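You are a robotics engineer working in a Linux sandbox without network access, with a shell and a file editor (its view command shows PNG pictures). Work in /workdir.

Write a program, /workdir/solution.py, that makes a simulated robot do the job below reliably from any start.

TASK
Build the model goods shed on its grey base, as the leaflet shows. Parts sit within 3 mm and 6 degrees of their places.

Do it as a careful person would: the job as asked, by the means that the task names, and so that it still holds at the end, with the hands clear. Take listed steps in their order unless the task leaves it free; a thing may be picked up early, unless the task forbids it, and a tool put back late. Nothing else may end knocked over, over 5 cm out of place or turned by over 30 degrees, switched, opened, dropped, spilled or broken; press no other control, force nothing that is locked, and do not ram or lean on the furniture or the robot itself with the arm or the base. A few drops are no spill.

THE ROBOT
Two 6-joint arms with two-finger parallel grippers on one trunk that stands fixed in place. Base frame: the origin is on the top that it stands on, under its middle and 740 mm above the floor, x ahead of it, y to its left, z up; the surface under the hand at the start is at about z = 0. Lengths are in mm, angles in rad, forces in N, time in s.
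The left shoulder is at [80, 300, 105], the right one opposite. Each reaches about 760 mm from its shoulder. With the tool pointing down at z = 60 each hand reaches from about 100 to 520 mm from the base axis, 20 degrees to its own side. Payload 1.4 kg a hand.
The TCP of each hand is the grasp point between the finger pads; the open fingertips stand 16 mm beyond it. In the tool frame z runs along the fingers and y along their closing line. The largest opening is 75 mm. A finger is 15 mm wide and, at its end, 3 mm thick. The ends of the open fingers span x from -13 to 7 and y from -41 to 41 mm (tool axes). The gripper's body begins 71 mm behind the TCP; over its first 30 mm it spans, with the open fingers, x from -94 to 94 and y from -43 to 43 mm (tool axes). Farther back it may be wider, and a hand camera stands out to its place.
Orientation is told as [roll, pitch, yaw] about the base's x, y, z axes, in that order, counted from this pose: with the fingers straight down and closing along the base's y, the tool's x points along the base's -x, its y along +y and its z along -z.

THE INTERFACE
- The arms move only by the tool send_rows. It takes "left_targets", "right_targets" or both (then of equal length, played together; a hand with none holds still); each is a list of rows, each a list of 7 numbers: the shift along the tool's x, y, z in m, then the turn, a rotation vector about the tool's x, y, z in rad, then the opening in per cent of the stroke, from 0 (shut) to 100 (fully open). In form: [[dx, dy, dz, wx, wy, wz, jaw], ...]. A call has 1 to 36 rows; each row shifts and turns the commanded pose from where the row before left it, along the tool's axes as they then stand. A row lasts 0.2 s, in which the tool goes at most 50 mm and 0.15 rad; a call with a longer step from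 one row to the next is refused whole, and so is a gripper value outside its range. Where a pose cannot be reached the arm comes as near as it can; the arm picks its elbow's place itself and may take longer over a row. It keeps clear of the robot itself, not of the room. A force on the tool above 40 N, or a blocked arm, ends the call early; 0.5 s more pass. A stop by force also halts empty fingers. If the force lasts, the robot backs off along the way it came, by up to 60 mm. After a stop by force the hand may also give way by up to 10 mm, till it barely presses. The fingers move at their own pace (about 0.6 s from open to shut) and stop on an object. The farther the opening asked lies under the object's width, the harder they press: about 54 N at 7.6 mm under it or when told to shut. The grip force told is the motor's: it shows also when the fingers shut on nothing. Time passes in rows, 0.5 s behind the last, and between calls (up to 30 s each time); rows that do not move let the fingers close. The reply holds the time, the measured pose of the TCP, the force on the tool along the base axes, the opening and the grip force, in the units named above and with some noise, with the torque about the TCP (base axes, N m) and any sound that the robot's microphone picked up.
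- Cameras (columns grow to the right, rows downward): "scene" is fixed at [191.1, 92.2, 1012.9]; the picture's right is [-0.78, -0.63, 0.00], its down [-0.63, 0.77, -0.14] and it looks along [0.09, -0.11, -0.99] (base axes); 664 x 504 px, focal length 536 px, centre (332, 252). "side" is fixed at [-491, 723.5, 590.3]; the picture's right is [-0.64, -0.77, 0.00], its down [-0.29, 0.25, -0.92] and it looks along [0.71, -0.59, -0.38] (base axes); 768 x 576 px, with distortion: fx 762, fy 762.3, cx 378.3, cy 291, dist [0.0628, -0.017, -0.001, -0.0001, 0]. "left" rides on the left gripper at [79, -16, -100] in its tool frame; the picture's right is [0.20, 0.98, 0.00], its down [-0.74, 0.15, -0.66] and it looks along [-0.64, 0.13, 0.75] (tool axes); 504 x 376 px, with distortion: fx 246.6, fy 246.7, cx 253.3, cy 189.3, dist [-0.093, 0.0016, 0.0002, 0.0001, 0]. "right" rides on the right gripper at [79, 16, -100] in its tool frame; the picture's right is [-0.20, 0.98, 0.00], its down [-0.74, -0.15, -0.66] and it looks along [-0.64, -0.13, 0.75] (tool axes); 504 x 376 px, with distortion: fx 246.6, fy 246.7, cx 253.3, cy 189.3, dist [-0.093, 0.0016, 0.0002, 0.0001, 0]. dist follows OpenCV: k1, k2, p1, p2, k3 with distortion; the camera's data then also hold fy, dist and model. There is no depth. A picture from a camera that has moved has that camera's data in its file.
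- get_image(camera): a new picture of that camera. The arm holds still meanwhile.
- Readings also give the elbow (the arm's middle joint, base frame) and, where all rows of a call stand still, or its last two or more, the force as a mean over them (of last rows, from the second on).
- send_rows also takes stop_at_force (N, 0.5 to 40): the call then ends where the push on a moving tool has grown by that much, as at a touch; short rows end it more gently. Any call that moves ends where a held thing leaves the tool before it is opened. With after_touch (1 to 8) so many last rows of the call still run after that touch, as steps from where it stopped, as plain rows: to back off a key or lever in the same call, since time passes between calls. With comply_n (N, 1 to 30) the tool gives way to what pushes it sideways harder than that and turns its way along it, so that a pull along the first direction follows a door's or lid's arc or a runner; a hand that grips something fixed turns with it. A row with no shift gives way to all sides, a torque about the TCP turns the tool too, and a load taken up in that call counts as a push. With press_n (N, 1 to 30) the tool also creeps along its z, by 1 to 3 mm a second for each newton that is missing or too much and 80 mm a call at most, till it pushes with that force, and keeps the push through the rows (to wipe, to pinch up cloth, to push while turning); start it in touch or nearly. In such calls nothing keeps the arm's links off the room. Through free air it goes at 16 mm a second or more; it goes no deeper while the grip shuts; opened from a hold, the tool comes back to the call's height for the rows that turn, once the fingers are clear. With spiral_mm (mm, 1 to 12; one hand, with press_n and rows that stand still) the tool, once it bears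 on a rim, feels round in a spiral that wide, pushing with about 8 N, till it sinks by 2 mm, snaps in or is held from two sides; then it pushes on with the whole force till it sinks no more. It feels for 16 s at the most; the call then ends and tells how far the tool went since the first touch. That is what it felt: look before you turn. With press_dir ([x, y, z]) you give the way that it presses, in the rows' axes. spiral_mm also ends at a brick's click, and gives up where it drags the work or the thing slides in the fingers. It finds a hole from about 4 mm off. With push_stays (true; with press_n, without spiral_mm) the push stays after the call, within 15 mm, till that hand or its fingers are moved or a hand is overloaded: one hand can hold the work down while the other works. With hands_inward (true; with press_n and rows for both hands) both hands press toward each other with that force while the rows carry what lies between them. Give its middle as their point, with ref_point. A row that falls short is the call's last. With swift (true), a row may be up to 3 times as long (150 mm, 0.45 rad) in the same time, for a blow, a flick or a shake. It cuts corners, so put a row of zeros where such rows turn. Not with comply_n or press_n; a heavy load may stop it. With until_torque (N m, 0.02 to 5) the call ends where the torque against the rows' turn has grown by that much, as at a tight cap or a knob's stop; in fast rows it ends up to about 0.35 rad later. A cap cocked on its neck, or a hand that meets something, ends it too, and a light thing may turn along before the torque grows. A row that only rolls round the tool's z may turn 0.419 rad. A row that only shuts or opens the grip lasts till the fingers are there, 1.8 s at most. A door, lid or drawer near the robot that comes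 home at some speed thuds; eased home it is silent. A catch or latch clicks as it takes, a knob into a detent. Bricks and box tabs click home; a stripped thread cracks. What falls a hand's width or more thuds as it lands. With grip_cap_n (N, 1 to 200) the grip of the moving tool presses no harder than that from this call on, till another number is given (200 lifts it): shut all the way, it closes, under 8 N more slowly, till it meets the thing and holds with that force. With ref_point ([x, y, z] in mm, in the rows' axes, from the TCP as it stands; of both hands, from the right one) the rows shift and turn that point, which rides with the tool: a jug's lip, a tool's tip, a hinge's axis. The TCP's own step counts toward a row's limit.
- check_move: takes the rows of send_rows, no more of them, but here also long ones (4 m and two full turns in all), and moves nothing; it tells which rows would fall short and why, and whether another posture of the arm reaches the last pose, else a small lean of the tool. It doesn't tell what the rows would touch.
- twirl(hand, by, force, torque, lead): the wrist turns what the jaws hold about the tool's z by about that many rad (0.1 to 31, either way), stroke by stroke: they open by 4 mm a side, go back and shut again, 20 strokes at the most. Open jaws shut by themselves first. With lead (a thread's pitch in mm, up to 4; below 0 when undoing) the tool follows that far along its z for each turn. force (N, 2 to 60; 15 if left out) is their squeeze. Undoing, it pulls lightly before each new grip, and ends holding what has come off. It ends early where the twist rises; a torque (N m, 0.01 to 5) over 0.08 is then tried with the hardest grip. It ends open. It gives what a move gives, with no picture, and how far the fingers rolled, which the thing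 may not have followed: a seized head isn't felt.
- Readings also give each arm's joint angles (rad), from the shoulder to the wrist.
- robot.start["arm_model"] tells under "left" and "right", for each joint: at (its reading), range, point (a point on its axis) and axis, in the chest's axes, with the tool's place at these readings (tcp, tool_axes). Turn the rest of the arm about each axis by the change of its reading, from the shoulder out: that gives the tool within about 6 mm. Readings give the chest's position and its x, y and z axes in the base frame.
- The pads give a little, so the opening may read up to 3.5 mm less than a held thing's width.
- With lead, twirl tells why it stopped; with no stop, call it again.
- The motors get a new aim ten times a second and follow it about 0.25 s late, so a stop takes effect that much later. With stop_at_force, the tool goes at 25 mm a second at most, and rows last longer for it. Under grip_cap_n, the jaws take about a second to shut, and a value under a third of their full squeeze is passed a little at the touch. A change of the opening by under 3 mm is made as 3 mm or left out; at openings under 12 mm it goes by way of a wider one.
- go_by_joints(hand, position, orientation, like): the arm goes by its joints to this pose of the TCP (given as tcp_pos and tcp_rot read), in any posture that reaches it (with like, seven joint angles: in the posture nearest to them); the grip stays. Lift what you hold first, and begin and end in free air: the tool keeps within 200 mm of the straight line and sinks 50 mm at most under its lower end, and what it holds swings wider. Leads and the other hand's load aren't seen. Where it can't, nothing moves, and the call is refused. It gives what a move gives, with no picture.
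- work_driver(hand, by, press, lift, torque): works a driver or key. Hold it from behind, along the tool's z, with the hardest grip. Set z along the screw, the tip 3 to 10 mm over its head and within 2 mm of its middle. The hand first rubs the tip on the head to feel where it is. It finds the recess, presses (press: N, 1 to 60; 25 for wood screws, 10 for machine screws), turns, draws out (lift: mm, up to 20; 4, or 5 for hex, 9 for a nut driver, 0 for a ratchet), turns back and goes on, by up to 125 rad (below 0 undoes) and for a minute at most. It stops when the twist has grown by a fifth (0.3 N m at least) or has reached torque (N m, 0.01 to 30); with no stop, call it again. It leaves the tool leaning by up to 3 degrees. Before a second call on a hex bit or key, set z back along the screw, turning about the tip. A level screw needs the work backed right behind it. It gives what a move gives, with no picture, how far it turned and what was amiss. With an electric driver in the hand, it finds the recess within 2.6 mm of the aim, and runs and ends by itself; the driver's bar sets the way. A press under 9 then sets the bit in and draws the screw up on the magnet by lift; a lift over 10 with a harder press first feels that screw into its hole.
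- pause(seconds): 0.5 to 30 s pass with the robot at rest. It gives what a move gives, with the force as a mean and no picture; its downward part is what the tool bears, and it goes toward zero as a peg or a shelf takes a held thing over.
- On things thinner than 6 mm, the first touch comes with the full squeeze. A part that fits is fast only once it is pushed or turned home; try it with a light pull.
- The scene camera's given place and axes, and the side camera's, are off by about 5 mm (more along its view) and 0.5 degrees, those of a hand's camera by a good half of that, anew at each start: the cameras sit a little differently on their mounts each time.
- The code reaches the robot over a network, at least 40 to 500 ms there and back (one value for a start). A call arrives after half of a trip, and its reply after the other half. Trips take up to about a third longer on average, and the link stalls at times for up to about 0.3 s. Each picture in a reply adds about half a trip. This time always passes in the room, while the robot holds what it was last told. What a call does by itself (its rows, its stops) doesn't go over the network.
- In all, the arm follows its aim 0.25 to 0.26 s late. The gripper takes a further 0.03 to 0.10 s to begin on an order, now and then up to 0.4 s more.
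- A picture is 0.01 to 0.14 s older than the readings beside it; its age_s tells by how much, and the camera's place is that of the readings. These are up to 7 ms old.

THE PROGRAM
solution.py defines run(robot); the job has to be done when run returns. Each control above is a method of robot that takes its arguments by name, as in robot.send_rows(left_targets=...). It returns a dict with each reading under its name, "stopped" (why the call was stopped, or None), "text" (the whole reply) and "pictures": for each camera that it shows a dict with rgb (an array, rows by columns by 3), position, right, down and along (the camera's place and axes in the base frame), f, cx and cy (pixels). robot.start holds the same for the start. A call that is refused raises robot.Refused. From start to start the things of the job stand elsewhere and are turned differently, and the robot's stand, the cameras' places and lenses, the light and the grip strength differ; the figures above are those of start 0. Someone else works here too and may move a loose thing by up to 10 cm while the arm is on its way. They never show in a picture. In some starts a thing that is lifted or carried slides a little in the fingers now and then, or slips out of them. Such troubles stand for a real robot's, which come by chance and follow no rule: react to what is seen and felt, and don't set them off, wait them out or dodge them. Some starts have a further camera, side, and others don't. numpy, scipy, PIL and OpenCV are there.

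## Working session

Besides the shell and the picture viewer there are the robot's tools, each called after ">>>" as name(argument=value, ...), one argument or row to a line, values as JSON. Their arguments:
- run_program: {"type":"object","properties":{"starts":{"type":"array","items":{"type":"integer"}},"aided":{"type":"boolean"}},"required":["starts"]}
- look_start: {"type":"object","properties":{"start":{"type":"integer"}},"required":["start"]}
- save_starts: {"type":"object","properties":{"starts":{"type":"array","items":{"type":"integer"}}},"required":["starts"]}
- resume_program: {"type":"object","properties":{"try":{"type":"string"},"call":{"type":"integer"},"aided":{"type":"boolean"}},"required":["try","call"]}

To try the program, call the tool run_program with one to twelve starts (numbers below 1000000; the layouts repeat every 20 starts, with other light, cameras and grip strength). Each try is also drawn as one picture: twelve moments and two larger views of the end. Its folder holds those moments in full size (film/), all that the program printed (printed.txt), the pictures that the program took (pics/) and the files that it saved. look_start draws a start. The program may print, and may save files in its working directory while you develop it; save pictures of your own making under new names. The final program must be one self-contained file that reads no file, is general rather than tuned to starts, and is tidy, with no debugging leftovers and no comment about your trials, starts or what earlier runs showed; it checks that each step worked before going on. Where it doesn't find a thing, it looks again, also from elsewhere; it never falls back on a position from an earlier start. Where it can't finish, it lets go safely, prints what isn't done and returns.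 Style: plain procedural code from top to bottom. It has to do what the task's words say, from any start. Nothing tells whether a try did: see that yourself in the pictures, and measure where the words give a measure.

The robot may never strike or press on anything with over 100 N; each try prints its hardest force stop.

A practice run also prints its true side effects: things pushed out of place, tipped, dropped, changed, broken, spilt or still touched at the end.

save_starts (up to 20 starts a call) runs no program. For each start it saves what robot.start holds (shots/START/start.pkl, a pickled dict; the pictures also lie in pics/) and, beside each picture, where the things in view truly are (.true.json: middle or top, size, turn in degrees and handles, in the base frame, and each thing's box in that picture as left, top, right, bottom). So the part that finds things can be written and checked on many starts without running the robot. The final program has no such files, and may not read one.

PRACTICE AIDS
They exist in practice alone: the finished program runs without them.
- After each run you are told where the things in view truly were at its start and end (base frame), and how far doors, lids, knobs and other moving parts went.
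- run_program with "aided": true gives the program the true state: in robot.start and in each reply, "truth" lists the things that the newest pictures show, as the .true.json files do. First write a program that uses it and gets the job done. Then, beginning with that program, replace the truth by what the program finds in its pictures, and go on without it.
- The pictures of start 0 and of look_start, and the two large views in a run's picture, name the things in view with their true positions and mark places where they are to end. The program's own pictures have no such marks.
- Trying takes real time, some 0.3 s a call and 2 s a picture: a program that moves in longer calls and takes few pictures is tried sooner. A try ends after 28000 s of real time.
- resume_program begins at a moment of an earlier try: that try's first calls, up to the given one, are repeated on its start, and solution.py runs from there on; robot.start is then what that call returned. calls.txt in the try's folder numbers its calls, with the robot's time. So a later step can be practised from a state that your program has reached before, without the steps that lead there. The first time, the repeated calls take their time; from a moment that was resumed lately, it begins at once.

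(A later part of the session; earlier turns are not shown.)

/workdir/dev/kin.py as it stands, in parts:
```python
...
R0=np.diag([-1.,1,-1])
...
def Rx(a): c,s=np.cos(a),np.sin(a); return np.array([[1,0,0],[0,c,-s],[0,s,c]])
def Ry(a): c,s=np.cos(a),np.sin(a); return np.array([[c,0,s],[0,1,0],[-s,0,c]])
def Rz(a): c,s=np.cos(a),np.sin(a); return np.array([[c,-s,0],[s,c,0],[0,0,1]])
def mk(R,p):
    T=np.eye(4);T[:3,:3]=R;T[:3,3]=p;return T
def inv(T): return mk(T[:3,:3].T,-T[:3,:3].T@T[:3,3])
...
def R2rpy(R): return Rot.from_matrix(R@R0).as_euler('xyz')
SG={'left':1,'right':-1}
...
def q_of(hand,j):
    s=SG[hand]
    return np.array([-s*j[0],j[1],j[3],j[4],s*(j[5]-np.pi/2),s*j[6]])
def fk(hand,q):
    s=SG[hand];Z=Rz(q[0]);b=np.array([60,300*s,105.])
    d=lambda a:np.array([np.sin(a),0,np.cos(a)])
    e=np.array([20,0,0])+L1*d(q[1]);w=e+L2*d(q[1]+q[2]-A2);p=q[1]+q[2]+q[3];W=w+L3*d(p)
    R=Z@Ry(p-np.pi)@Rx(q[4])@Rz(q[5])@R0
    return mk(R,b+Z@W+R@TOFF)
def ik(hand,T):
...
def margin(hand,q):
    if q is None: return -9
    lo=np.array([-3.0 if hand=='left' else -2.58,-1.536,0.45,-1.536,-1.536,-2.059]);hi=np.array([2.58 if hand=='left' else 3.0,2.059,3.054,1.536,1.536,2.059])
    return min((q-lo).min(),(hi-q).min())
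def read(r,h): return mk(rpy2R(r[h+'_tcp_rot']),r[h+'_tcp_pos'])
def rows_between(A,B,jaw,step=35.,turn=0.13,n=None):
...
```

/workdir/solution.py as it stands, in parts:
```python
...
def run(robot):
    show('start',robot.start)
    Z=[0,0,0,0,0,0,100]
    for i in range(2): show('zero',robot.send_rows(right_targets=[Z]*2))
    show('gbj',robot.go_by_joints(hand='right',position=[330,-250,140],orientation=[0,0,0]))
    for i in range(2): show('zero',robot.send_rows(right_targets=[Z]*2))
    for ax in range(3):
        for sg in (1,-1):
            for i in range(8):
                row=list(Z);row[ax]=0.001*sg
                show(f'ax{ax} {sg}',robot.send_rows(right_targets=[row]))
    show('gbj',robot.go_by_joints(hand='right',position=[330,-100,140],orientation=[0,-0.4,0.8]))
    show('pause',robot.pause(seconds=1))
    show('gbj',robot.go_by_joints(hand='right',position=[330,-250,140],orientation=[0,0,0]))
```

>>> run_program(
  starts=[1],
)

```text
start 1: the program ran to its end; ended at 45 s after 56 calls; force stops 0; side effects: none; picture: runs/003_start1/film.png
truly, at the start (base frame, mm): goods shed base middle [290.0, -27.0, 10.0], turned -3.0 degrees; grooved timber post middle [260.0, -227.0, 41.0], turned -90.0 degrees; grooved timber post middle [260.0, -275.0, 41.0], turned -90.0 degrees; grooved timber post middle [260.0, -323.0, 41.0], turned -90.0 degrees; grooved timber post middle [310.0, -227.0, 41.0], turned -90.0 degrees; grooved timber post middle [310.0, -275.0, 41.0], turned -90.0 degrees; grooved timber post middle [310.0, -323.0, 41.0], turned -90.0 degrees; door panel middle [261.0, 127.0, 35.0], turned -90.0 degrees; window panel middle [307.0, 127.0, 35.0], turned -90.0 degrees; window panel middle [353.0, 127.0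, 35.0], turned -90.0 degrees; plain brick panel middle [399.0, 127.0, 35.0], turned -90.0 degrees; plastered partition middle [261.0, 217.0, 50.0], turned -90.0 degrees; brick gable middle [330.0, 217.0, 50.0], turned -90.0 degrees; brick gable middle [400.0, 217.0, 50.0], turned -90.0 degrees; ridge beam middle [523.0, 240.0, 8.0], turned 131.0 degrees; slate roof middle [439.0, -291.0, 26.0], turned 92.0 degrees
truly, at the end (base frame, mm): goods shed base middle [290.0, -27.0, 10.0], turned -3.0 degrees; grooved timber post middle [260.0, -227.0, 41.0], turned -90.0 degrees; grooved timber post middle [260.0, -275.0, 41.0], turned -90.0 degrees; grooved timber post middle [260.0, -323.0, 41.0], turned -90.0 degrees; grooved timber post middle [310.0, -227.0, 41.0], turned -90.0 degrees; grooved timber post middle [310.0, -275.0, 41.0], turned -90.0 degrees; grooved timber post middle [310.0, -323.0, 41.0], turned -90.0 degrees; door panel middle [261.0, 127.0, 35.0], turned -90.0 degrees; window panel middle [307.0, 127.0, 35.0], turned -90.0 degrees; window panel middle [353.0, 127.0, 35.0], turned -90.0 degrees; plain brick panel middle [399.0, 127.0, 35.0], turned -90.0 degrees; plastered partition middle [261.0, 217.0, 50.0], turned -90.0 degrees; brick gable middle [330.0, 217.0, 50.0], turned -90.0 degrees; brick gable middle [400.0, 217.0, 50.0], turned -90.0 degrees; ridge beam middle [523.0, 240.0, 8.0], turned 131.0 degrees; slate roof middle [439.0, -291.0, 26.0], turned 92.0 degrees
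168] [-2.8, 1.1, -1.8] None []
ax2 1 29.7 [325.8, -246.8, 139.7] [0.007, 0.009, -0.002] [0.166, 0.168, 0.0, 1.587, 1.395, 1.562, 0.168] [-2.8, 0.8, -0.4] None []
ax2 1 30.5 [325.9, -246.8, 139.7] [0.007, 0.009, 0.0] [0.166, 0.168, 0.0, 1.587, 1.395, 1.562, 0.166] [-2.3, 1.0, -1.6] None []
ax2 1 31.2 [327.0, -246.3, 139.6] [0.009, 0.004, -0.002] [0.166, 0.168, 0.0, 1.587, 1.389, 1.562, 0.168] [-1.0, -0.2, 1.0] None []
ax2 1 32.0 [328.3, -246.4, 139.2] [0.009, -0.002, -0.002] [0.166, 0.168, 0.0, 1.587, 1.384, 1.562, 0.168] [-0.8, 0.9, 1.5] None []
ax2 1 32.8 [328.8, -246.4, 139.2] [0.009, -0.004, -0.002] [0.166, 0.168, 0.0, 1.587, 1.381, 1.562, 0.166] [-0.2, 1.6, 1.6] None []
ax2 1 33.5 [329.4, -246.4, 138.9] [0.011, -0.007, -0.002] [0.164, 0.168, 0.0, 1.587, 1.379, 1.562, 0.166] [0.0, 0.6, 2.0] None []
ax2 1 34.3 [330.1, -246.2, 138.3] [0.011, -0.008, -0.002] [0.164, 0.168, 0.0, 1.588, 1.374, 1.562, 0.166] [0.7, 1.6, 2.8] None []
ax2 1 35.0 [330.3, -246.2, 138.1] [0.01, -0.01, -0.002] [0.164, 0.168, 0.0, 1.59, 1.372, 1.562, 0.166] [1.0, 1.5, 1.1] None []
ax2 -1 35.8 [330.2, -246.3, 138.1] [0.01, -0.01, -0.002] [0.164, 0.168, 0.0, 1.59, 1.372, 1.562, 0.166] [1.1, 1.3, 2.3] None []
ax2 -1 36.5 [330.1, -246.3, 138.1] [0.01, -0.009, -0.002] [0.164, 0.168, 0.0, 1.59, 1.374, 1.562, 0.166] [0.9, 0.7, 1.4] None []
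ax2 -1 37.3 [330.1, -246.3, 138.0] [0.01, -0.009, -0.002] [0.164, 0.168, 0.0, 1.59, 1.374, 1.562, 0.166] [1.1, 0.9, 0.5] None []
ax2 -1 38.1 [329.9, -246.4, 138.1] [0.01, -0.009, -0.002] [0.164, 0.168, 0.0, 1.59, 1.374, 1.562, 0.166] [-0.5, 0.8, 1.0] None []
ax2 -1 38.8 [329.7, -246.4, 138.1] [0.009, -0.007, -0.002] [0.164, 0.169, 0.0, 1.59, 1.375, 1.562, 0.166] [-1.8, 0.4, -0.5] None []
ax2 -1 39.6 [329.6, -246.6, 138.3] [0.008, -0.005, -0.002] [0.164, 0.169, 0.0, 1.59, 1.375, 1.562, 0.166] [-2.5, -0.2, -1.8] None []
ax2 -1 40.3 [329.0, -246.8, 138.3] [0.008, -0.004, -0.002] [0.164, 0.169, 0.0, 1.59, 1.379, 1.562, 0.166] [-3.3, -0.7, -1.9] None []
ax2 -1 41.1 [328.0, -246.9, 138.5] [0.009, 0.002, -0.002] [0.164, 0.169, 0.0, 1.588, 1.384, 1.562, 0.166] [-4.6, 0.2, -2.3] None []
gbj 42.1 [324.2, -105.0, 138.3] [0.018, -0.353, 0.745] [0.621, 0.059, 0.0, 1.71, 1.025, 1.511, -0.117] [2.6, 2.9, 2.5] None []
pause 43.7 [331.0, -99.8, 139.4] [-0.002, -0.388, 0.789] [0.627, 0.058, 0.0, 1.714, 0.986, 1.51, -0.152] [3.4, 2.9, 2.5] None []
gbj 44.7 [336.5, -248.9, 136.4] [0.012, -0.045, 0.046] [0.161, 0.159, 0.0, 1.6, 1.335, 1.564, 0.113] [-5.0, -2.0, -3.3] None []
```

```bash
cd /workdir; cat $(ls -d runs/*|tail -1)/printed.txt | cut -c1-190
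```

```text
start 0.0 [397.5, -294.0, 124.7] [0.011, 0.014, -0.003] [0.01, 0.443, 0.0, 1.285, 1.426, 1.56, 0.014] [0.1, -0.2, 1.0] None ['scene', 'right', 'left', 'side']
zero 1.0 [397.5, -293.7, 124.7] [0.011, 0.012, -0.002] [0.01, 0.443, 0.0, 1.285, 1.426, 1.559, 0.014] [-0.2, 0.8, -0.2] None []
zero 1.9 [397.5, -293.7, 124.7] [0.011, 0.012, -0.002] [0.01, 0.443, 0.0, 1.285, 1.426, 1.559, 0.014] [-0.1, -0.3, 0.5] None []
gbj 2.9 [332.1, -250.9, 143.1] [0.01, 0.004, 0.024] [0.152, 0.187, 0.0, 1.55, 1.407, 1.56, 0.127] [1.5, 0.7, 2.2] None []
zero 3.8 [331.4, -249.7, 141.4] [0.011, 0.007, 0.009] [0.154, 0.187, 0.0, 1.559, 1.401, 1.56, 0.145] [3.0, 0.1, 2.1] None []
zero 4.8 [331.3, -249.7, 141.3] [0.011, 0.007, 0.009] [0.154, 0.185, 0.0, 1.559, 1.401, 1.56, 0.145] [3.8, 0.2, 1.7] None []
ax0 1 5.5 [329.7, -249.5, 140.1] [0.009, 0.012, 0.009] [0.155, 0.185, 0.0, 1.566, 1.401, 1.56, 0.147] [4.0, 0.8, 2.4] None []
ax0 1 6.3 [329.6, -249.5, 140.1] [0.009, 0.012, 0.009] [0.155, 0.185, 0.0, 1.566, 1.401, 1.56, 0.147] [4.5, 0.1, 1.6] None []
ax0 1 7.1 [328.2, -249.7, 138.6] [0.009, 0.019, 0.007] [0.155, 0.185, 0.0, 1.574, 1.4, 1.56, 0.147] [4.6, 1.0, 2.6] None []
ax0 1 7.8 [328.3, -249.6, 138.5] [0.009, 0.017, 0.007] [0.155, 0.185, 0.0, 1.574, 1.4, 1.56, 0.148] [4.3, -0.1, 2.1] None []
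ax0 1 8.6 [327.0, -249.8, 138.6] [0.009, 0.017, 0.007] [0.155, 0.178, 0.0, 1.58, 1.4, 1.56, 0.148] [4.7, -0.7, 1.4] None []
ax0 1 9.3 [326.1, -249.8, 138.2] [0.009, 0.017, 0.007] [0.155, 0.176, 0.0, 1.585, 1.398, 1.56, 0.148] [4.9, 1.1, 2.9] None []
ax0 1 10.1 [324.9, -250.0, 138.6] [0.009, 0.016, 0.007] [0.155, 0.171, 0.0, 1.588, 1.398, 1.56, 0.148] [4.3, -0.2, 2.9] None []
ax0 1 10.8 [324.0, -249.9, 138.5] [0.009, 0.017, 0.005] [0.157, 0.168, 0.0, 1.593, 1.396, 1.56, 0.152] [4.9, 0.6, 2.6] None []
ax0 -1 11.6 [323.6, -249.8, 138.7] [0.009, 0.016, 0.004] [0.157, 0.166, 0.0, 1.595, 1.396, 1.56, 0.152] [4.0, 0.2, 2.2] None []
ax0 -1 12.3 [323.7, -249.8, 138.6] [0.009, 0.016, 0.004] [0.157, 0.166, 0.0, 1.595, 1.396, 1.56, 0.154] [2.7, 0.4, 1.2] None []
ax0 -1 13.1 [323.7, -250.0, 138.6] [0.009, 0.016, 0.004] [0.155, 0.166, 0.0, 1.595, 1.396, 1.56, 0.154] [0.7, 0.2, 1.2] None []
ax0 -1 13.8 [323.8, -250.0, 138.5] [0.009, 0.017, 0.004] [0.155, 0.166, 0.0, 1.595, 1.396, 1.56, 0.154] [1.1, 0.2, -0.7] None []
ax0 -1 14.6 [323.8, -250.2, 138.5] [0.009, 0.017, 0.004] [0.155, 0.166, 0.0, 1.595, 1.395, 1.56, 0.152] [-1.1, -0.3, -0.7] None []
ax0 -1 15.3 [323.8, -250.0, 138.4] [0.009, 0.017, 0.004] [0.155, 0.166, 0.0, 1.595, 1.395, 1.56, 0.154] [-1.6, 0.0, -1.7] None []
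ax0 -1 16.1 [323.8, -249.9, 138.4] [0.009, 0.017, 0.004] [0.157, 0.166, 0.0, 1.595, 1.395, 1.56, 0.154] [-2.7, -1.5, -1.6] None []
ax0 -1 16.9 [323.9, -250.0, 138.4] [0.009, 0.017, 0.004] [0.155, 0.168, 0.0, 1.595, 1.395, 1.56, 0.152] [-3.2, -1.7, -1.8] None []
ax1 1 17.6 [324.0, -250.0, 138.4] [0.009, 0.016, 0.004] [0.155, 0.168, 0.0, 1.595, 1.395, 1.56, 0.152] [-4.0, -0.7, -3.0] None []
ax1 1 18.4 [324.0, -249.6, 138.5] [0.009, 0.016, 0.004] [0.157, 0.168, 0.0, 1.593, 1.395, 1.56, 0.154] [-3.7, -1.2, -2.2] None []
ax1 1 19.1 [324.1, -248.9, 138.5] [0.009, 0.015, 0.002] [0.159, 0.168, 0.0, 1.593, 1.395, 1.56, 0.157] [-3.1, -0.6, -2.3] None []
ax1 1 19.9 [324.1, -247.8, 138.6] [0.007, 0.014, 0.004] [0.162, 0.168, 0.0, 1.592, 1.395, 1.56, 0.159] [-4.4, -1.1, -2.6] None []
ax1 1 20.6 [324.4, -247.1, 138.9] [0.007, 0.014, 0.004] [0.166, 0.168, 0.0, 1.592, 1.395, 1.562, 0.162] [-3.7, -0.7, -2.0] None []
ax1 1 21.4 [324.9, -245.7, 139.6] [0.007, 0.011, 0.004] [0.169, 0.168, 0.0, 1.588, 1.396, 1.562, 0.166] [-4.2, -2.1, -2.4] None []
ax1 1 22.1 [324.8, -243.9, 139.5] [0.007, 0.011, 0.005] [0.175, 0.168, 0.0, 1.588, 1.395, 1.562, 0.171] [-3.2, -1.4, -2.6] None []
ax1 1 22.9 [324.9, -243.8, 139.5] [0.007, 0.011, 0.005] [0.176, 0.168, 0.0, 1.588, 1.395, 1.562, 0.171] [-3.5, -2.2, -2.7] None []
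ax1 -1 23.7 [324.9, -243.7, 139.5] [0.007, 0.011, 0.005] [0.176, 0.168, 0.0, 1.588, 1.395, 1.562, 0.171] [-4.1, -0.8, -2.3] None []
ax1 -1 24.4 [325.0, -243.8, 139.6] [0.007, 0.011, 0.005] [0.176, 0.168, 0.0, 1.587, 1.395, 1.562, 0.171] [-4.1, -1.7, -2.7] None []
ax1 -1 25.2 [324.7, -244.5, 139.5] [0.007, 0.011, 0.004] [0.173, 0.168, 0.0, 1.587, 1.395, 1.562, 0.171] [-3.4, -1.0, -0.9] None []
ax1 -1 25.9 [324.8, -244.9, 139.5] [0.007, 0.009, 0.002] [0.171, 0.168, 0.0, 1.587, 1.395, 1.562, 0.169] [-3.8, -1.2, -1.6] None []
ax1 -1 26.7 [325.3, -245.2, 139.6] [0.007, 0.009, 0.002] [0.171, 0.168, 0.0, 1.587, 1.395, 1.562, 0.169] [-3.2, 0.3, -2.0] None []
ax1 -1 27.5 [325.4, -245.5, 139.6] [0.007, 0.009, 0.0] [0.169, 0.168, 0.0, 1.587, 1.395, 1.562, 0.169] [-2.4, -0.2, -1.0] None []
ax1 -1 28.2 [325.5, -245.6, 139.6] [0.007, 0.009, 0.0] [0.169, 0.168, 0.0, 1.587, 1.395, 1.562, 0.169] [-3.3, 0.5, -2.2] None []
ax1 -1 29.0 [325.3, -246.0, 139.7] [0.007, 0.009, 0.0] [0.168, 0.168, 0.0, 1.587, 1.395, 1.562, 0.168] [-2.8, 1.1, -1.8] None []
ax2 1 29.7 [325.8, -246.8, 139.7] [0.007, 0.009, -0.002] [0.166, 0.168, 0.0, 1.587, 1.395, 1.562, 0.168] [-2.8, 0.8, -0.4] None []
ax2 1 30.5 [325.9, -246.8, 139.7] [0.007, 0.009, 0.0] [0.166, 0.168, 0.0, 1.587, 1.395, 1.562, 0.166] [-2.3, 1.0, -1.6] None []
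ax2 1 31.2 [327.0, -246.3, 139.6] [0.009, 0.004, -0.002] [0.166, 0.168, 0.0, 1.587, 1.389, 1.562, 0.168] [-1.0, -0.2, 1.0] None []
ax2 1 32.0 [328.3, -246.4, 139.2] [0.009, -0.002, -0.002] [0.166, 0.168, 0.0, 1.587, 1.384, 1.562, 0.168] [-0.8, 0.9, 1.5] None []
ax2 1 32.8 [328.8, -246.4, 139.2] [0.009, -0.004, -0.002] [0.166, 0.168, 0.0, 1.587, 1.381, 1.562, 0.166] [-0.2, 1.6, 1.6] None []
ax2 1 33.5 [329.4, -246.4, 138.9] [0.011, -0.007, -0.002] [0.164, 0.168, 0.0, 1.587, 1.379, 1.562, 0.166] [0.0, 0.6, 2.0] None []
ax2 1 34.3 [330.1, -246.2, 138.3] [0.011, -0.008, -0.002] [0.164, 0.168, 0.0, 1.588, 1.374, 1.562, 0.166] [0.7, 1.6, 2.8] None []
ax2 1 35.0 [330.3, -246.2, 138.1] [0.01, -0.01, -0.002] [0.164, 0.168, 0.0, 1.59, 1.372, 1.562, 0.166] [1.0, 1.5, 1.1] None []
ax2 -1 35.8 [330.2, -246.3, 138.1] [0.01, -0.01, -0.002] [0.164, 0.168, 0.0, 1.59, 1.372, 1.562, 0.166] [1.1, 1.3, 2.3] None []
ax2 -1 36.5 [330.1, -246.3, 138.1] [0.01, -0.009, -0.002] [0.164, 0.168, 0.0, 1.59, 1.374, 1.562, 0.166] [0.9, 0.7, 1.4] None []
ax2 -1 37.3 [330.1, -246.3, 138.0] [0.01, -0.009, -0.002] [0.164, 0.168, 0.0, 1.59, 1.374, 1.562, 0.166] [1.1, 0.9, 0.5] None []
ax2 -1 38.1 [329.9, -246.4, 138.1] [0.01, -0.009, -0.002] [0.164, 0.168, 0.0, 1.59, 1.374, 1.562, 0.166] [-0.5, 0.8, 1.0] None []
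ax2 -1 38.8 [329.7, -246.4, 138.1] [0.009, -0.007, -0.002] [0.164, 0.169, 0.0, 1.59, 1.375, 1.562, 0.166] [-1.8, 0.4, -0.5] None []
ax2 -1 39.6 [329.6, -246.6, 138.3] [0.008, -0.005, -0.002] [0.164, 0.169, 0.0, 1.59, 1.375, 1.562, 0.166] [-2.5, -0.2, -1.8] None []
ax2 -1 40.3 [329.0, -246.8, 138.3] [0.008, -0.004, -0.002] [0.164, 0.169, 0.0, 1.59, 1.379, 1.562, 0.166] [-3.3, -0.7, -1.9] None []
ax2 -1 41.1 [328.0, -246.9, 138.5] [0.009, 0.002, -0.002] [0.164, 0.169, 0.0, 1.588, 1.384, 1.562, 0.166] [-4.6, 0.2, -2.3] None []
gbj 42.1 [324.2, -105.0, 138.3] [0.018, -0.353, 0.745] [0.621, 0.059, 0.0, 1.71, 1.025, 1.511, -0.117] [2.6, 2.9, 2.5] None []
pause 43.7 [331.0, -99.8, 139.4] [-0.002, -0.388, 0.789] [0.627, 0.058, 0.0, 1.714, 0.986, 1.51, -0.152] [3.4, 2.9, 2.5] None []
gbj 44.7 [336.5, -248.9, 136.4] [0.012, -0.045, 0.046] [0.161, 0.159, 0.0, 1.6, 1.335, 1.564, 0.113] [-5.0, -2.0, -3.3] None []
```

```bash
cd /workdir/dev; cat > camu.py <<'EOF'
import numpy as np, cv2, json, pickle
from kin import *
def campose(p): 
    R=np.c_[p['right'],p['down'],p['along']];U,_,V=np.linalg.svd(R);return mk(U@V,p['position'])
def Kof(p): return np.array([[p['f'],0,p['cx']],[0,p.get('fy',p['f']),p['cy']],[0,0,1.]]),np.array(p.get('dist',[0]*5),float)
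def proj(p,P,C=None):
    C=campose(p) if C is None else C
    X=(np.atleast_2d(P)-C[:3,3])@C[:3,:3];K,d=Kof(p)
    return cv2.projectPoints(X.astype(float),np.zeros(3),np.zeros(3),K,d)[0][:,0]
def ray(p,uv,C=None):
    C=campose(p) if C is None else C
    K,d=Kof(p);n=cv2.undistortPoints(np.array(uv,float).reshape(-1,1,2),K,d)[:,0]
    return C[:3,3],np.c_[n,np.ones(len(n))]@C[:3,:3].T
def onz(p,uv,z=0,C=None):
    o,d=ray(p,uv,C);return o+d*((z-o[2])/d[:,2])[:,None]
def tri(obs):
    A=np.zeros((3,3));b=np.zeros(3)
    for o,d in obs:
        d=d.ravel()/np.linalg.norm(d);M=np.eye(3)-np.outer(d,d);A+=M;b+=M@o
    return np.linalg.solve(A,b)
def loadpic(path):
    p=json.load(open(path+'.json'));p['rgb']=cv2.imread(path+'.png')[:,:,::-1].copy();return p
def start(s): return pickle.load(open(f'/workdir/shots/{s}/start.pkl','rb'))
def sheet(ims,cols,path,scale=1,labels=None):
    h=max(i.shape[0] for i in ims);w=max(i.shape[1] for i in ims);rows=(len(ims)+cols-1)//cols
    W=np.zeros((int(h*scale)*rows,int(w*scale)*cols,3),np.uint8)
    for k,i in enumerate(ims):
        i=cv2.resize(i,(int(i.shape[1]*scale),int(i.shape[0]*scale)),interpolation=cv2.INTER_CUBIC if scale>1 else cv2.INTER_AREA)
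        i=np.ascontiguousarray(i);cv2.putText(i,str(labels[k]) if labels else str(k),(3,14),0,0.5,(255,255,0),1)
        y,x=(k//cols)*int(h*scale),(k%cols)*int(w*scale);W[y:y+i.shape[0],x:x+i.shape[1]]=i
    cv2.imwrite(path,W[:,:,::-1])
EOF
python3 -c "
from camu import *
np.set_printoptions(precision=0,suppress=True)
d=start(0);p=d['pictures']['scene'];s=d['pictures']['side']
print(onz(p,[[163,244],[306,85]]))
print(tri([ray(p,[306,85]),ray(s,[424,283])]))
p=start(13)['pictures']['scene'];B=onz(p,[[282,163],[482,200]]);print(B)
o,dd=ray(p,[[290,17],[520,62]])
for z in range(200,320,20): X=onz(p,[[290,17],[520,62]],z);print(z,X,np.linalg.norm(X[0]-X[1]),np.linalg.norm(B[0]-B[1]))
p=start(16)['pictures']['scene'];print(onz(p,[[291,209],[426,173],[350,325],[380,370]],15))
print(onz(p,[[289,114],[495,181]]))
for s in range(20): print(s, start(s)['pictures']['scene']['along'].round(2).tolist(),end=';')
"
```

```text
[[ 541.  174.    0.]
 [ 533. -246.    0.]]
[ 522. -237.   29.]
[[ 470.  189.    0.]
 [ 488. -232.    0.]]
200 [[ 680.  217.  200.]
 [ 685. -229.  200.]] 446.0398182870579 421.2410508151678
220 [[ 665.  211.  220.]
 [ 670. -227.  220.]] 437.9033750494246 421.2410508151678
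240 [[ 650.  206.  240.]
 [ 655. -224.  240.]] 429.76693181179127 421.2410508151678
260 [[ 634.  201.  260.]
 [ 639. -221.  260.]] 421.63048857415805 421.2410508151678
280 [[ 619.  195.  280.]
 [ 624. -218.  280.]] 413.49404533652466 421.2410508151678
300 [[ 604.  190.  300.]
 [ 608. -215.  300.]] 405.3576020988914 421.2410508151678
[[300. 170.  15.]
 [463. -22.  15.]
 [156. -10.  15.]
 [108. -86.  15.]]
[[ 470.  257.    0.]
 [ 507. -143.    0.]]
0 [0.09, -0.11, -0.99];1 [0.25, -0.14, -0.96];2 [0.29, -0.0, -0.96];3 [0.25, -0.1, -0.96];4 [0.01, -0.08, -1.0];5 [0.22, -0.12, -0.97];6 [-0.14, -0.05, -0.99];7 [0.29, -0.05, -0.95];8 [0.34, -0.1, -0.93];9 [-0.01, -0.07, -1.0];10 [0.27, -0.15, -0.95];11 [0.23, -0.18, -0.96];12 [0.38, -0.02, -0.92];13 [0.34, 0.08, -0.94];14 [0.38, -0.07, -0.92];15 [0.39, 0.02, -0.92];16 [0.2, 0.09, -0.97];17 [0.37, -0.06, -0.93];18 [0.19, -0.1, -0.98];19 [0.14, -0.27, -0.95];
```

```bash
cd /workdir/dev; cat > expl.py <<'EOF'
from kin import *
from camu import campose,Kof
import json,pickle
S={}
def tool(yaw,tilt,roll=0): return Rz(np.radians(yaw))@Ry(-np.radians(tilt))@Rx(np.radians(roll))@R0
def begin(robot):
    S['robot']=robot;S['r']=robot.start;S['log']=[]
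    for h in SG:
        T=read(robot.start,h);S[h,'X']=inv(fk(h,q_of(h,robot.start['arm_model'][h]['at'])))@campose(robot.start['pictures'][h]);S[h,'jaw']=100
        P=mk(tool(0,10),[390,295*SG[h],150])
        robot.go_by_joints(hand=h,position=[float(x) for x in P[:3,3]],orientation=[float(x) for x in R2rpy(P[:3,:3])]);S[h]=P
def send(h,Ts,jaw=None,hold=2,**kw):
    if jaw is not None:S[h,'jaw']=jaw
    rows=[]
    for T in Ts:
        rows+=rows_between(S[h],T,S[h,'jaw'],45,0.14);S[h]=T
    rows+=[[0,0,0,0,0,0,S[h,'jaw']]]*hold
    for i in range(0,len(rows),36):
        r=S['robot'].send_rows(**{h+'_targets':rows[i:i+36]},**kw)
        if r['stopped'] or 'reach' in r['text']: print('STOP',r['stopped'],[l for l in r['text'].split('\n') if 'reach' in l])
    S['r']=r;return r
def jpath(h,A,B):
    a,b=ik(h,A),ik(h,B);n=max(1,int(np.abs(b-a).max()/0.07)+1)
    return [fk(h,a+(b-a)*i/n) for i in range(1,n+1)]
def lifted(h,T,z=150):
    if T[2,3]>=z: return T
    U=T.copy();U[2,3]=z
    for k in range(40):
        if margin(h,ik(h,U))>0.02: return U
        az=np.arctan2(U[1,3]-300*SG[h],U[0,3]-60);U[:3,:3]=Rz(az)@Ry(-0.03)@Rz(-az)@U[:3,:3]
    raise Exception('lift')
def goto(h,T,jaw=None):
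    A=lifted(h,S[h]);B=lifted(h,T)
    return send(h,[A]+jpath(h,A,B)+[T],jaw)
def viewpose(h,X,P,yaw,tilt,dist,uv=(252,110),roll=0):
    R=tool(yaw,tilt,roll);d=np.array([(uv[0]-253)/246.6,(uv[1]-189)/246.6,1]);d=d/np.linalg.norm(d)*dist
    return mk(R,np.array(P)-R@(X[:3,3]+X[:3,:3]@d))
def snap(h,tag):
    r=S['robot'].get_image(camera=h);p=r['pictures'][h]
    S['log'].append(dict(tag=tag,hand=h,pic=p,read={k:v for k,v in S['r'].items() if k not in('pictures','text')},cmd=S.get(h),truth=r.get('truth')))
    return p
def view(h,tag,P,yaw,tilt,dist,uv=(252,110),roll=0,zmin=60):
    T=viewpose(h,S[h,'X'],P,yaw,tilt,dist,uv,roll);m=margin(h,ik(h,T))
    if m<0.02 or T[2,3]<zmin: print('skip',tag,round(m,2),T[:3,3].round());return
    goto(h,T);snap(h,tag)
def end():
    pickle.dump(S['log'],open('log.pkl','wb'))
EOF
cat > ../solution.py <<'EOF'
import sys; sys.path.insert(0,'/workdir/dev')
from expl import *
def run(robot):
    begin(robot)
    A=np.array([470,257,0.]);B=np.array([507,-143,0.]);u=(B-A)/np.linalg.norm(B-A);n=np.array([-u[1],u[0],0]);v=n*0.5+np.array([0,0,0.866])
    # leaflet, left hand
    for j,hv in enumerate([215,135,55]):
        for i,hu in enumerate([60,160,260,350]):
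            P=A+u*hu+v*hv
            if j==2: view('left',f'leaf{j}{i}',P,-5,5,225,uv=(252,215),zmin=100)
            else: view('left',f'leaf{j}{i}',P,-5,40 if j==0 else 25,185,uv=(252,125),zmin=100)
    view('left','base',[321,19,20],-45,0,200,zmin=70)
    view('left','base',[321,19,20],0,0,200,zmin=70)
    view('left','base',[380,-15,20],-20,0,150,zmin=70)
    view('left','door',[211,227,35],0,-10,190,zmin=115)
    view('left','door',[211,227,35],0,10,170,uv=(252,80),zmin=115)
    view('left','door',[230,227,35],-90,0,200,zmin=115)
    view('left','door',[230,227,35],-120,0,200,zmin=115)
    view('left','part',[211,317,60],0,10,170,uv=(252,80),zmin=115)
    view('left','part',[250,317,60],-60,0,190,zmin=115)
    view('left','part',[250,317,60],110,0,190,zmin=115)
    view('left','gab',[350,317,60],-110,0,190,zmin=115)
    view('left','gab',[350,317,60],0,0,170,zmin=115)
    view('left','beam',[431,215,10],0,-10,200,zmin=100)
    view('left','beam',[431,215,10],-90,0,200,zmin=100)
    view('left','pot',[300,170,10],-70,0,200,zmin=100)
    view('left','chim',[156,-10,15],-90,0,140,zmin=50)
    view('left','chim',[156,-10,15],-140,0,140,zmin=50)
    goto('left',mk(tool(0,10),[300,400,150]))
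    view('right','post',[235,-175,60],0,0,170,zmin=105)
    view('right','post',[235,-175,60],90,0,170,zmin=105)
    view('right','post',[210,-127,60],45,10,130,uv=(252,70),zmin=105)
    view('right','post',[210,-127,60],90,-25,150,uv=(252,110),zmin=105)
    view('right','roof',[397,-170,40],-13,0,170,zmin=105)
    view('right','roof',[397,-170,40],77,0,180,zmin=105)
    view('right','roof',[397,-170,40],77,20,220,uv=(252,80),zmin=105)
    view('right','vent',[463,-22,15],45,15,130,uv=(252,80),zmin=50)
    view('right','barrel',[108,-86,15],45,0,140,uv=(252,80),zmin=50)
    end()
EOF
```

```text
(no output)
```

>>> run_program(
  starts=[16],
  aided=true,
)

```text
start 16: the program ran to its end; ended at 80 s after 33 calls; force stops 0; side effects: none; picture: runs/004_start16/film.png
truly, at the start (base frame, mm): goods shed base middle [321.0, 19.0, 10.0], turned 3.0 degrees; grooved timber post middle [210.0, -127.0, 41.0], turned -90.0 degrees; grooved timber post middle [210.0, -175.0, 41.0], turned -90.0 degrees; grooved timber post middle [210.0, -223.0, 41.0], turned -90.0 degrees; grooved timber post middle [260.0, -127.0, 41.0], turned -90.0 degrees; grooved timber post middle [260.0, -175.0, 41.0], turned -90.0 degrees; grooved timber post middle [260.0, -223.0, 41.0], turned -90.0 degrees; door panel middle [211.0, 227.0, 35.0], turned -90.0 degrees; window panel middle [257.0, 227.0, 35.0], turned -90.0 degrees; window panel middle [303.0, 227.0, 35.0], turned -90.0 degrees; plain brick panel middle [349.0, 227.0, 35.0], turned -90.0 degrees; plastered partition middle [211.0, 317.0, 50.0], turned -90.0 degrees; brick gable middle [280.0, 317.0, 50.0], turned -90.0 degrees; brick gable middle [350.0, 317.0, 50.0], turned -90.0 degrees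; ridge beam middle [431.0, 215.0, 8.0], turned -90.0 degrees; slate roof middle [397.0, -170.0, 26.0], turned -103.0 degrees
truly, at the end (base frame, mm): goods shed base middle [321.0, 19.0, 10.0], turned 3.0 degrees; grooved timber post middle [210.0, -127.0, 41.0], turned -90.0 degrees; grooved timber post middle [210.0, -175.0, 41.0], turned -90.0 degrees; grooved timber post middle [210.0, -223.0, 41.0], turned -90.0 degrees; grooved timber post middle [260.0, -127.0, 41.0], turned -90.0 degrees; grooved timber post middle [260.0, -175.0, 41.0], turned -90.0 degrees; grooved timber post middle [260.0, -223.0, 41.0], turned -90.0 degrees; door panel middle [211.0, 227.0, 35.0], turned -90.0 degrees; window panel middle [257.0, 227.0, 35.0], turned -90.0 degrees; window panel middle [303.0, 227.0, 35.0], turned -90.0 degrees; plain brick panel middle [349.0, 227.0, 35.0], turned -90.0 degrees; plastered partition middle [211.0, 317.0, 50.0], turned -90.0 degrees; brick gable middle [280.0, 317.0, 50.0], turned -90.0 degrees; brick gable middle [350.0, 317.0, 50.0], turned -90.0 degrees; ridge beam middle [431.0, 215.0, 8.0], turned -90.0 degrees; slate roof middle [397.0, -170.0, 26.0], turned -103.0 degrees
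skip leaf01 -9 [548. 112. 236.]
skip leaf02 -9 [557.  13. 236.]
skip leaf03 -9 [566. -77. 236.]
skip leaf11 -9 [523. 107. 176.]
skip leaf12 -9 [532.   8. 176.]
skip leaf13 -9 [540. -82. 176.]
skip leaf20 0.3 [415. 192.  94.]
skip leaf21 0.17 [424.  92.  94.]
skip leaf22 -9 [434.  -7.  94.]
skip leaf23 -9 [442. -97.  94.]
skip base -9 [402. -17.  58.]
skip door 0.16 [229. 229. 108.]
skip door 0.4 [230. 234. 102.]
skip beam -0.23 [447. 217.  93.]
skip beam 0.22 [433. 213.  94.]
skip pot 0.33 [302. 169.  94.]
skip chim 0.42 [162. -35.  44.]
skip chim 0.47 [141. -31.  44.]
skip post 0.51 [ 244. -105.   92.]
skip post 0.04 [213. -93.  85.]
skip roof 0.19 [ 409. -174.   95.]
skip roof 0.18 [ 400. -162.  105.]
skip vent -9 [492.  -4.  48.]
skip barrel 0.52 [139. -64.  48.]
```

```bash
cd /workdir/dev; python3 -c "
from camu import *
import glob
L=pickle.load(open(sorted(glob.glob('../runs/*'))[-1]+'/log.pkl','rb'))
print([(i,l['tag']) for i,l in enumerate(L)])
print(set(t['name'] for l in L for t in l['truth']))
A=[l for l in L if l['tag'].startswith('leaf')]
sheet([l['pic']['rgb'][::-1,::-1] for l in A],4,'../v/a.png',1,[l['tag'] for l in A])
A=[(i,l) for i,l in enumerate(L) if not l['tag'].startswith('leaf')]
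sheet([l['pic']['rgb'][:250] for i,l in A],4,'../v/b.png',1,[str(i)+l['tag'] for i,l in A])
"
```

```text
[(0, 'leaf00'), (1, 'leaf10'), (2, 'base'), (3, 'base'), (4, 'door'), (5, 'door'), (6, 'part'), (7, 'part'), (8, 'part'), (9, 'gab'), (10, 'gab'), (11, 'post'), (12, 'post'), (13, 'roof')]
{'grooved timber post', 'plain brick panel', 'brick gable', 'door panel', 'ridge beam', 'window panel', 'goods shed base', 'plastered partition', 'slate roof'}
```

View /workdir/v/b.png

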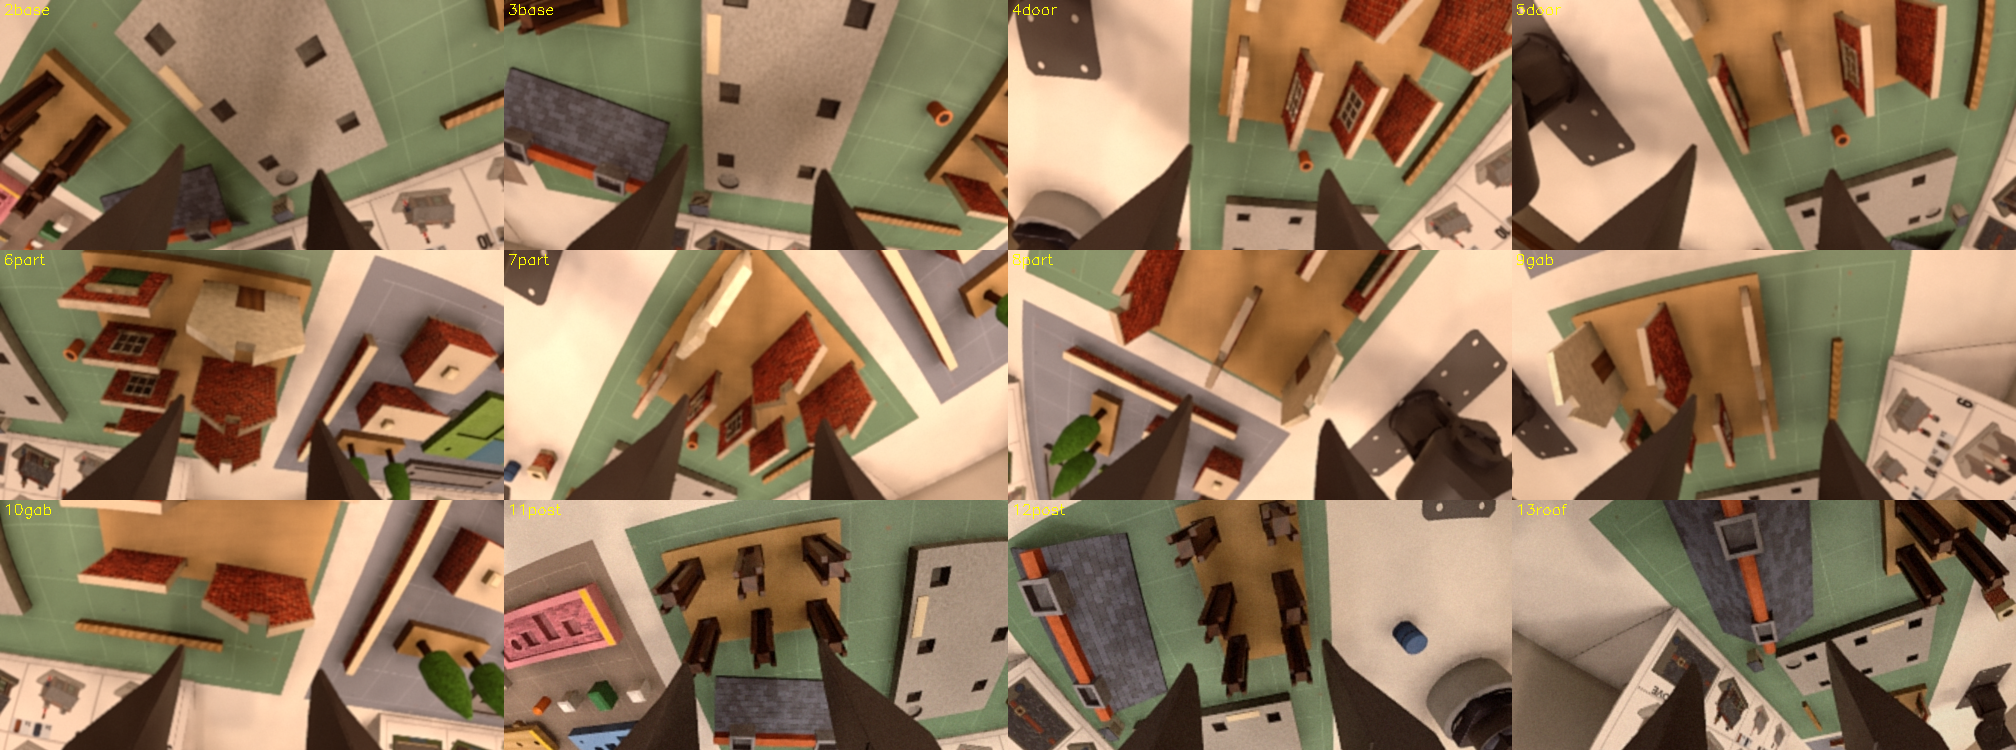

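```bash
cd /workdir/dev; python3 -c "
from camu import *
import glob
L=pickle.load(open(sorted(glob.glob('../runs/*'))[-1]+'/log.pkl','rb'))
g=lambda im:(255*(im/255.)**0.6).astype(np.uint8)
sheet([g(L[11]['pic']['rgb'][20:190,140:360]),g(L[12]['pic']['rgb'][20:200,140:360])],2,'../v/a.png',4.5)
"
```

```text
(no output)
```

View /workdir/v/a.png

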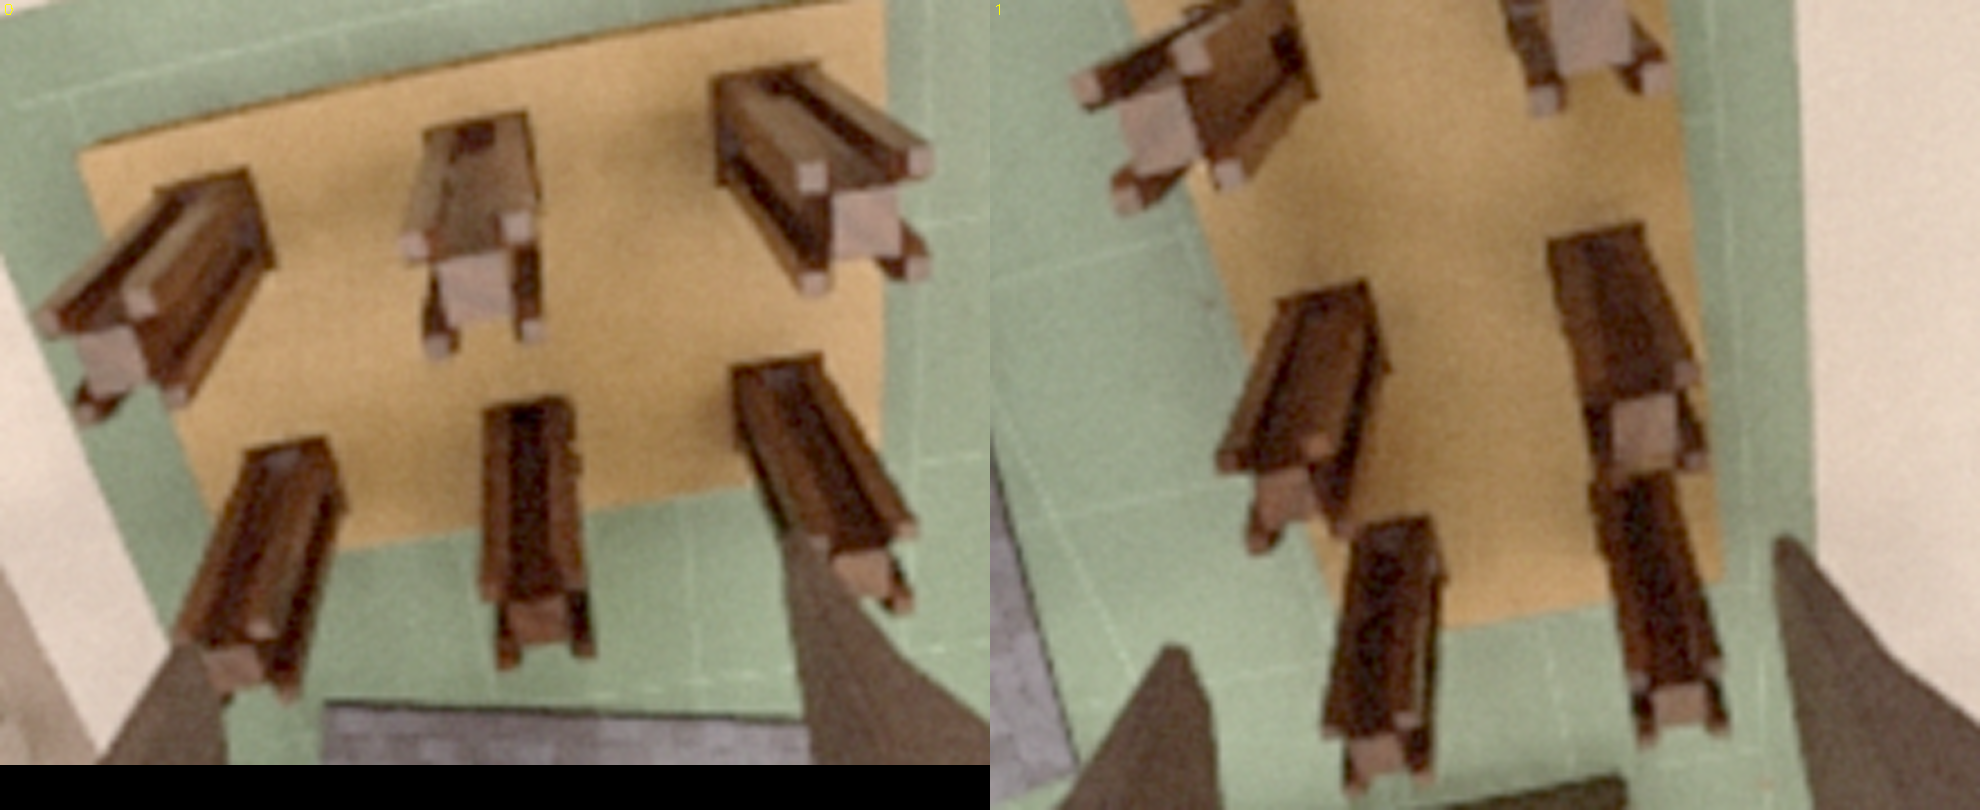

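```bash
cd /workdir/dev; cat >> expl.py <<'EOF'
def grip_pts(h):
    P=[[x,y,z] for x in(-13,7) for y in(-41,41) for z in(16,0)]+[[x,y,-35] for x in(-50,7) for y in(-65,-38,38,65)]
    P+=[[x,y,z] for x in(-94,-45,10) for y in(-94,-47,0,47,94) for z in(-71,-101)]+[[79+a,-16*SG[h]+b,-90] for a in(-20,20) for b in(-20,20)]+[[-130,0,-200],[-130,0,-270]]
    return np.array(P,float)
def clearance(h,T):
    P=grip_pts(h)@T[:3,:3].T+T[:3,3];c=P[:,2].min()
    for t in S['robot'].start['truth']:
        Q=(P-t['centre'])@Rz(np.radians(t['yaw']));c=min(c,np.linalg.norm(np.maximum(np.abs(Q)-np.array(t['size'])/2,0),axis=1).min())
    A,u,v=S['leaf'];n=np.cross(u,v);Q=(P-A)@np.c_[u,v,n]
    c=min(c,np.linalg.norm(np.maximum(np.abs(Q-[210,150,-50])-[210,150,50],0),axis=1).min())
    return c
def look(h,tag,P,az,el,dist,clear=22,zmin=30):
    rng=np.random.default_rng(0);best=None;P=np.array(P,float)
    want=np.array([np.cos(np.radians(az))*np.cos(np.radians(el)),np.sin(np.radians(az))*np.cos(np.radians(el)),-np.sin(np.radians(el))])
    x=None
    for k in range(2500):
        if x is None or k<1200: y=np.array([rng.uniform(-180,180),rng.uniform(-40,80),rng.uniform(-50,50),dist*rng.uniform(1,1.6),rng.uniform(130,380),rng.uniform(60,130)])
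        else: y=x+rng.normal(size=6)*[6,5,5,8,15,8];y[3]=max(y[3],dist);y[4]=np.clip(y[4],130,380);y[5]=np.clip(y[5],60,130)
        T=viewpose(h,S[h,'X'],P,y[0],y[1],y[3],y[4:6],y[2]);d=P-(T@S[h,'X'])[:3,3]
        cost=np.degrees(np.arccos(d@want/np.linalg.norm(d)))+60*(y[3]/dist-1)+abs(y[4]-252)/15+abs(y[2])/10
        if best is not None and cost>best[0]: continue
        if margin(h,ik(h,T))<0.06 or T[2,3]<zmin or clearance(h,T)<clear: continue
        try: U=lifted(h,T)
        except Exception: continue
        if min(clearance(h,mk(T[:3,:3],T[:3,3]*(1-s)+U[:3,3]*s)) for s in(0.3,0.6,1))<clear-5: continue
        best=(cost,T);x=y
    if best is None: print('none',tag);return
    goto(h,best[1]);snap(h,tag)
EOF
cat > ../solution.py <<'EOF'
import sys; sys.path.insert(0,'/workdir/dev')
from expl import *
def run(robot):
    begin(robot)
    A=np.array([470,257,0.]);B=np.array([507,-143,0.]);u=(B-A)/np.linalg.norm(B-A);n=np.array([-u[1],u[0],0]);v=n*0.5+np.array([0,0,0.866])
    S['leaf']=(A,u,v)
    for h,us in (('left',[60,160]),('right',[260,360])):
        for j,hv in enumerate([215,135,55]):
            for hu in us:
                look(h,f'leaf{j}{hu}',A+u*hu+v*hv,0,35,150,zmin=60)
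        goto(h,mk(tool(0,10),[330,400*SG[h],150]))
    h='left'
    for az,el in((0,50),(-45,45),(180,60),(-90,88)): look(h,'door',[211,227,40],az,el,110,zmin=60)
    for az,el in((0,40),(180,60)): look(h,'part',[211,317,55],az,el,130,zmin=60)
    for az,el in((180,50),(0,65)): look(h,'gab',[350,317,60],az,el,130,zmin=60)
    for az,el in((-90,50),(0,80)): look(h,'beam',[431,215,10],az,el,140)
    for az,el in((-90,50),(0,88)): look(h,'pot',[300,170,10],az,el,90)
    for az,el in((-90,30),(-120,88)): look(h,'chim',[156,-10,15],az,el,90)
    goto(h,mk(tool(0,10),[330,400*SG[h],150]))
    h='right'
    for az,el in((0,88),(60,60)): look(h,'sock',[250,-20,20],az,el,90)
    for az,el in((0,80),(40,50)): look(h,'dimple',[400,-15,20],az,el,90)
    for az,el in((45,25),(90,40),(0,88)): look(h,'post',[210,-127,55],az,el,100)
    for az,el in((0,88),(77,25),(-13,40)): look(h,'roof',[397,-170,30],az,el,150)
    for az,el in((45,40),(0,80)): look(h,'vent',[463,-22,15],az,el,90)
    for az,el in((45,30),(45,88)): look(h,'barrel',[108,-86,15],az,el,90)
    # the gripper
    goto('right',mk(tool(0,10),[300,-300,150]))
    goto('left',mk(tool(0,0),[300,130,130]))
    goto('right',mk(tool(90,50),[280,-130,190]));snap('right','grip');snap('side','grip');snap('scene','grip')
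    goto('left',mk(tool(-90,0),[300,130,130]));snap('right','grip');snap('side','grip');snap('scene','grip')
    goto('left',mk(tool(70,0),[300,130,130]),0);snap('right','grip');snap('side','grip');snap('left','grip')
    end()
EOF
```

```text
(no output)
```

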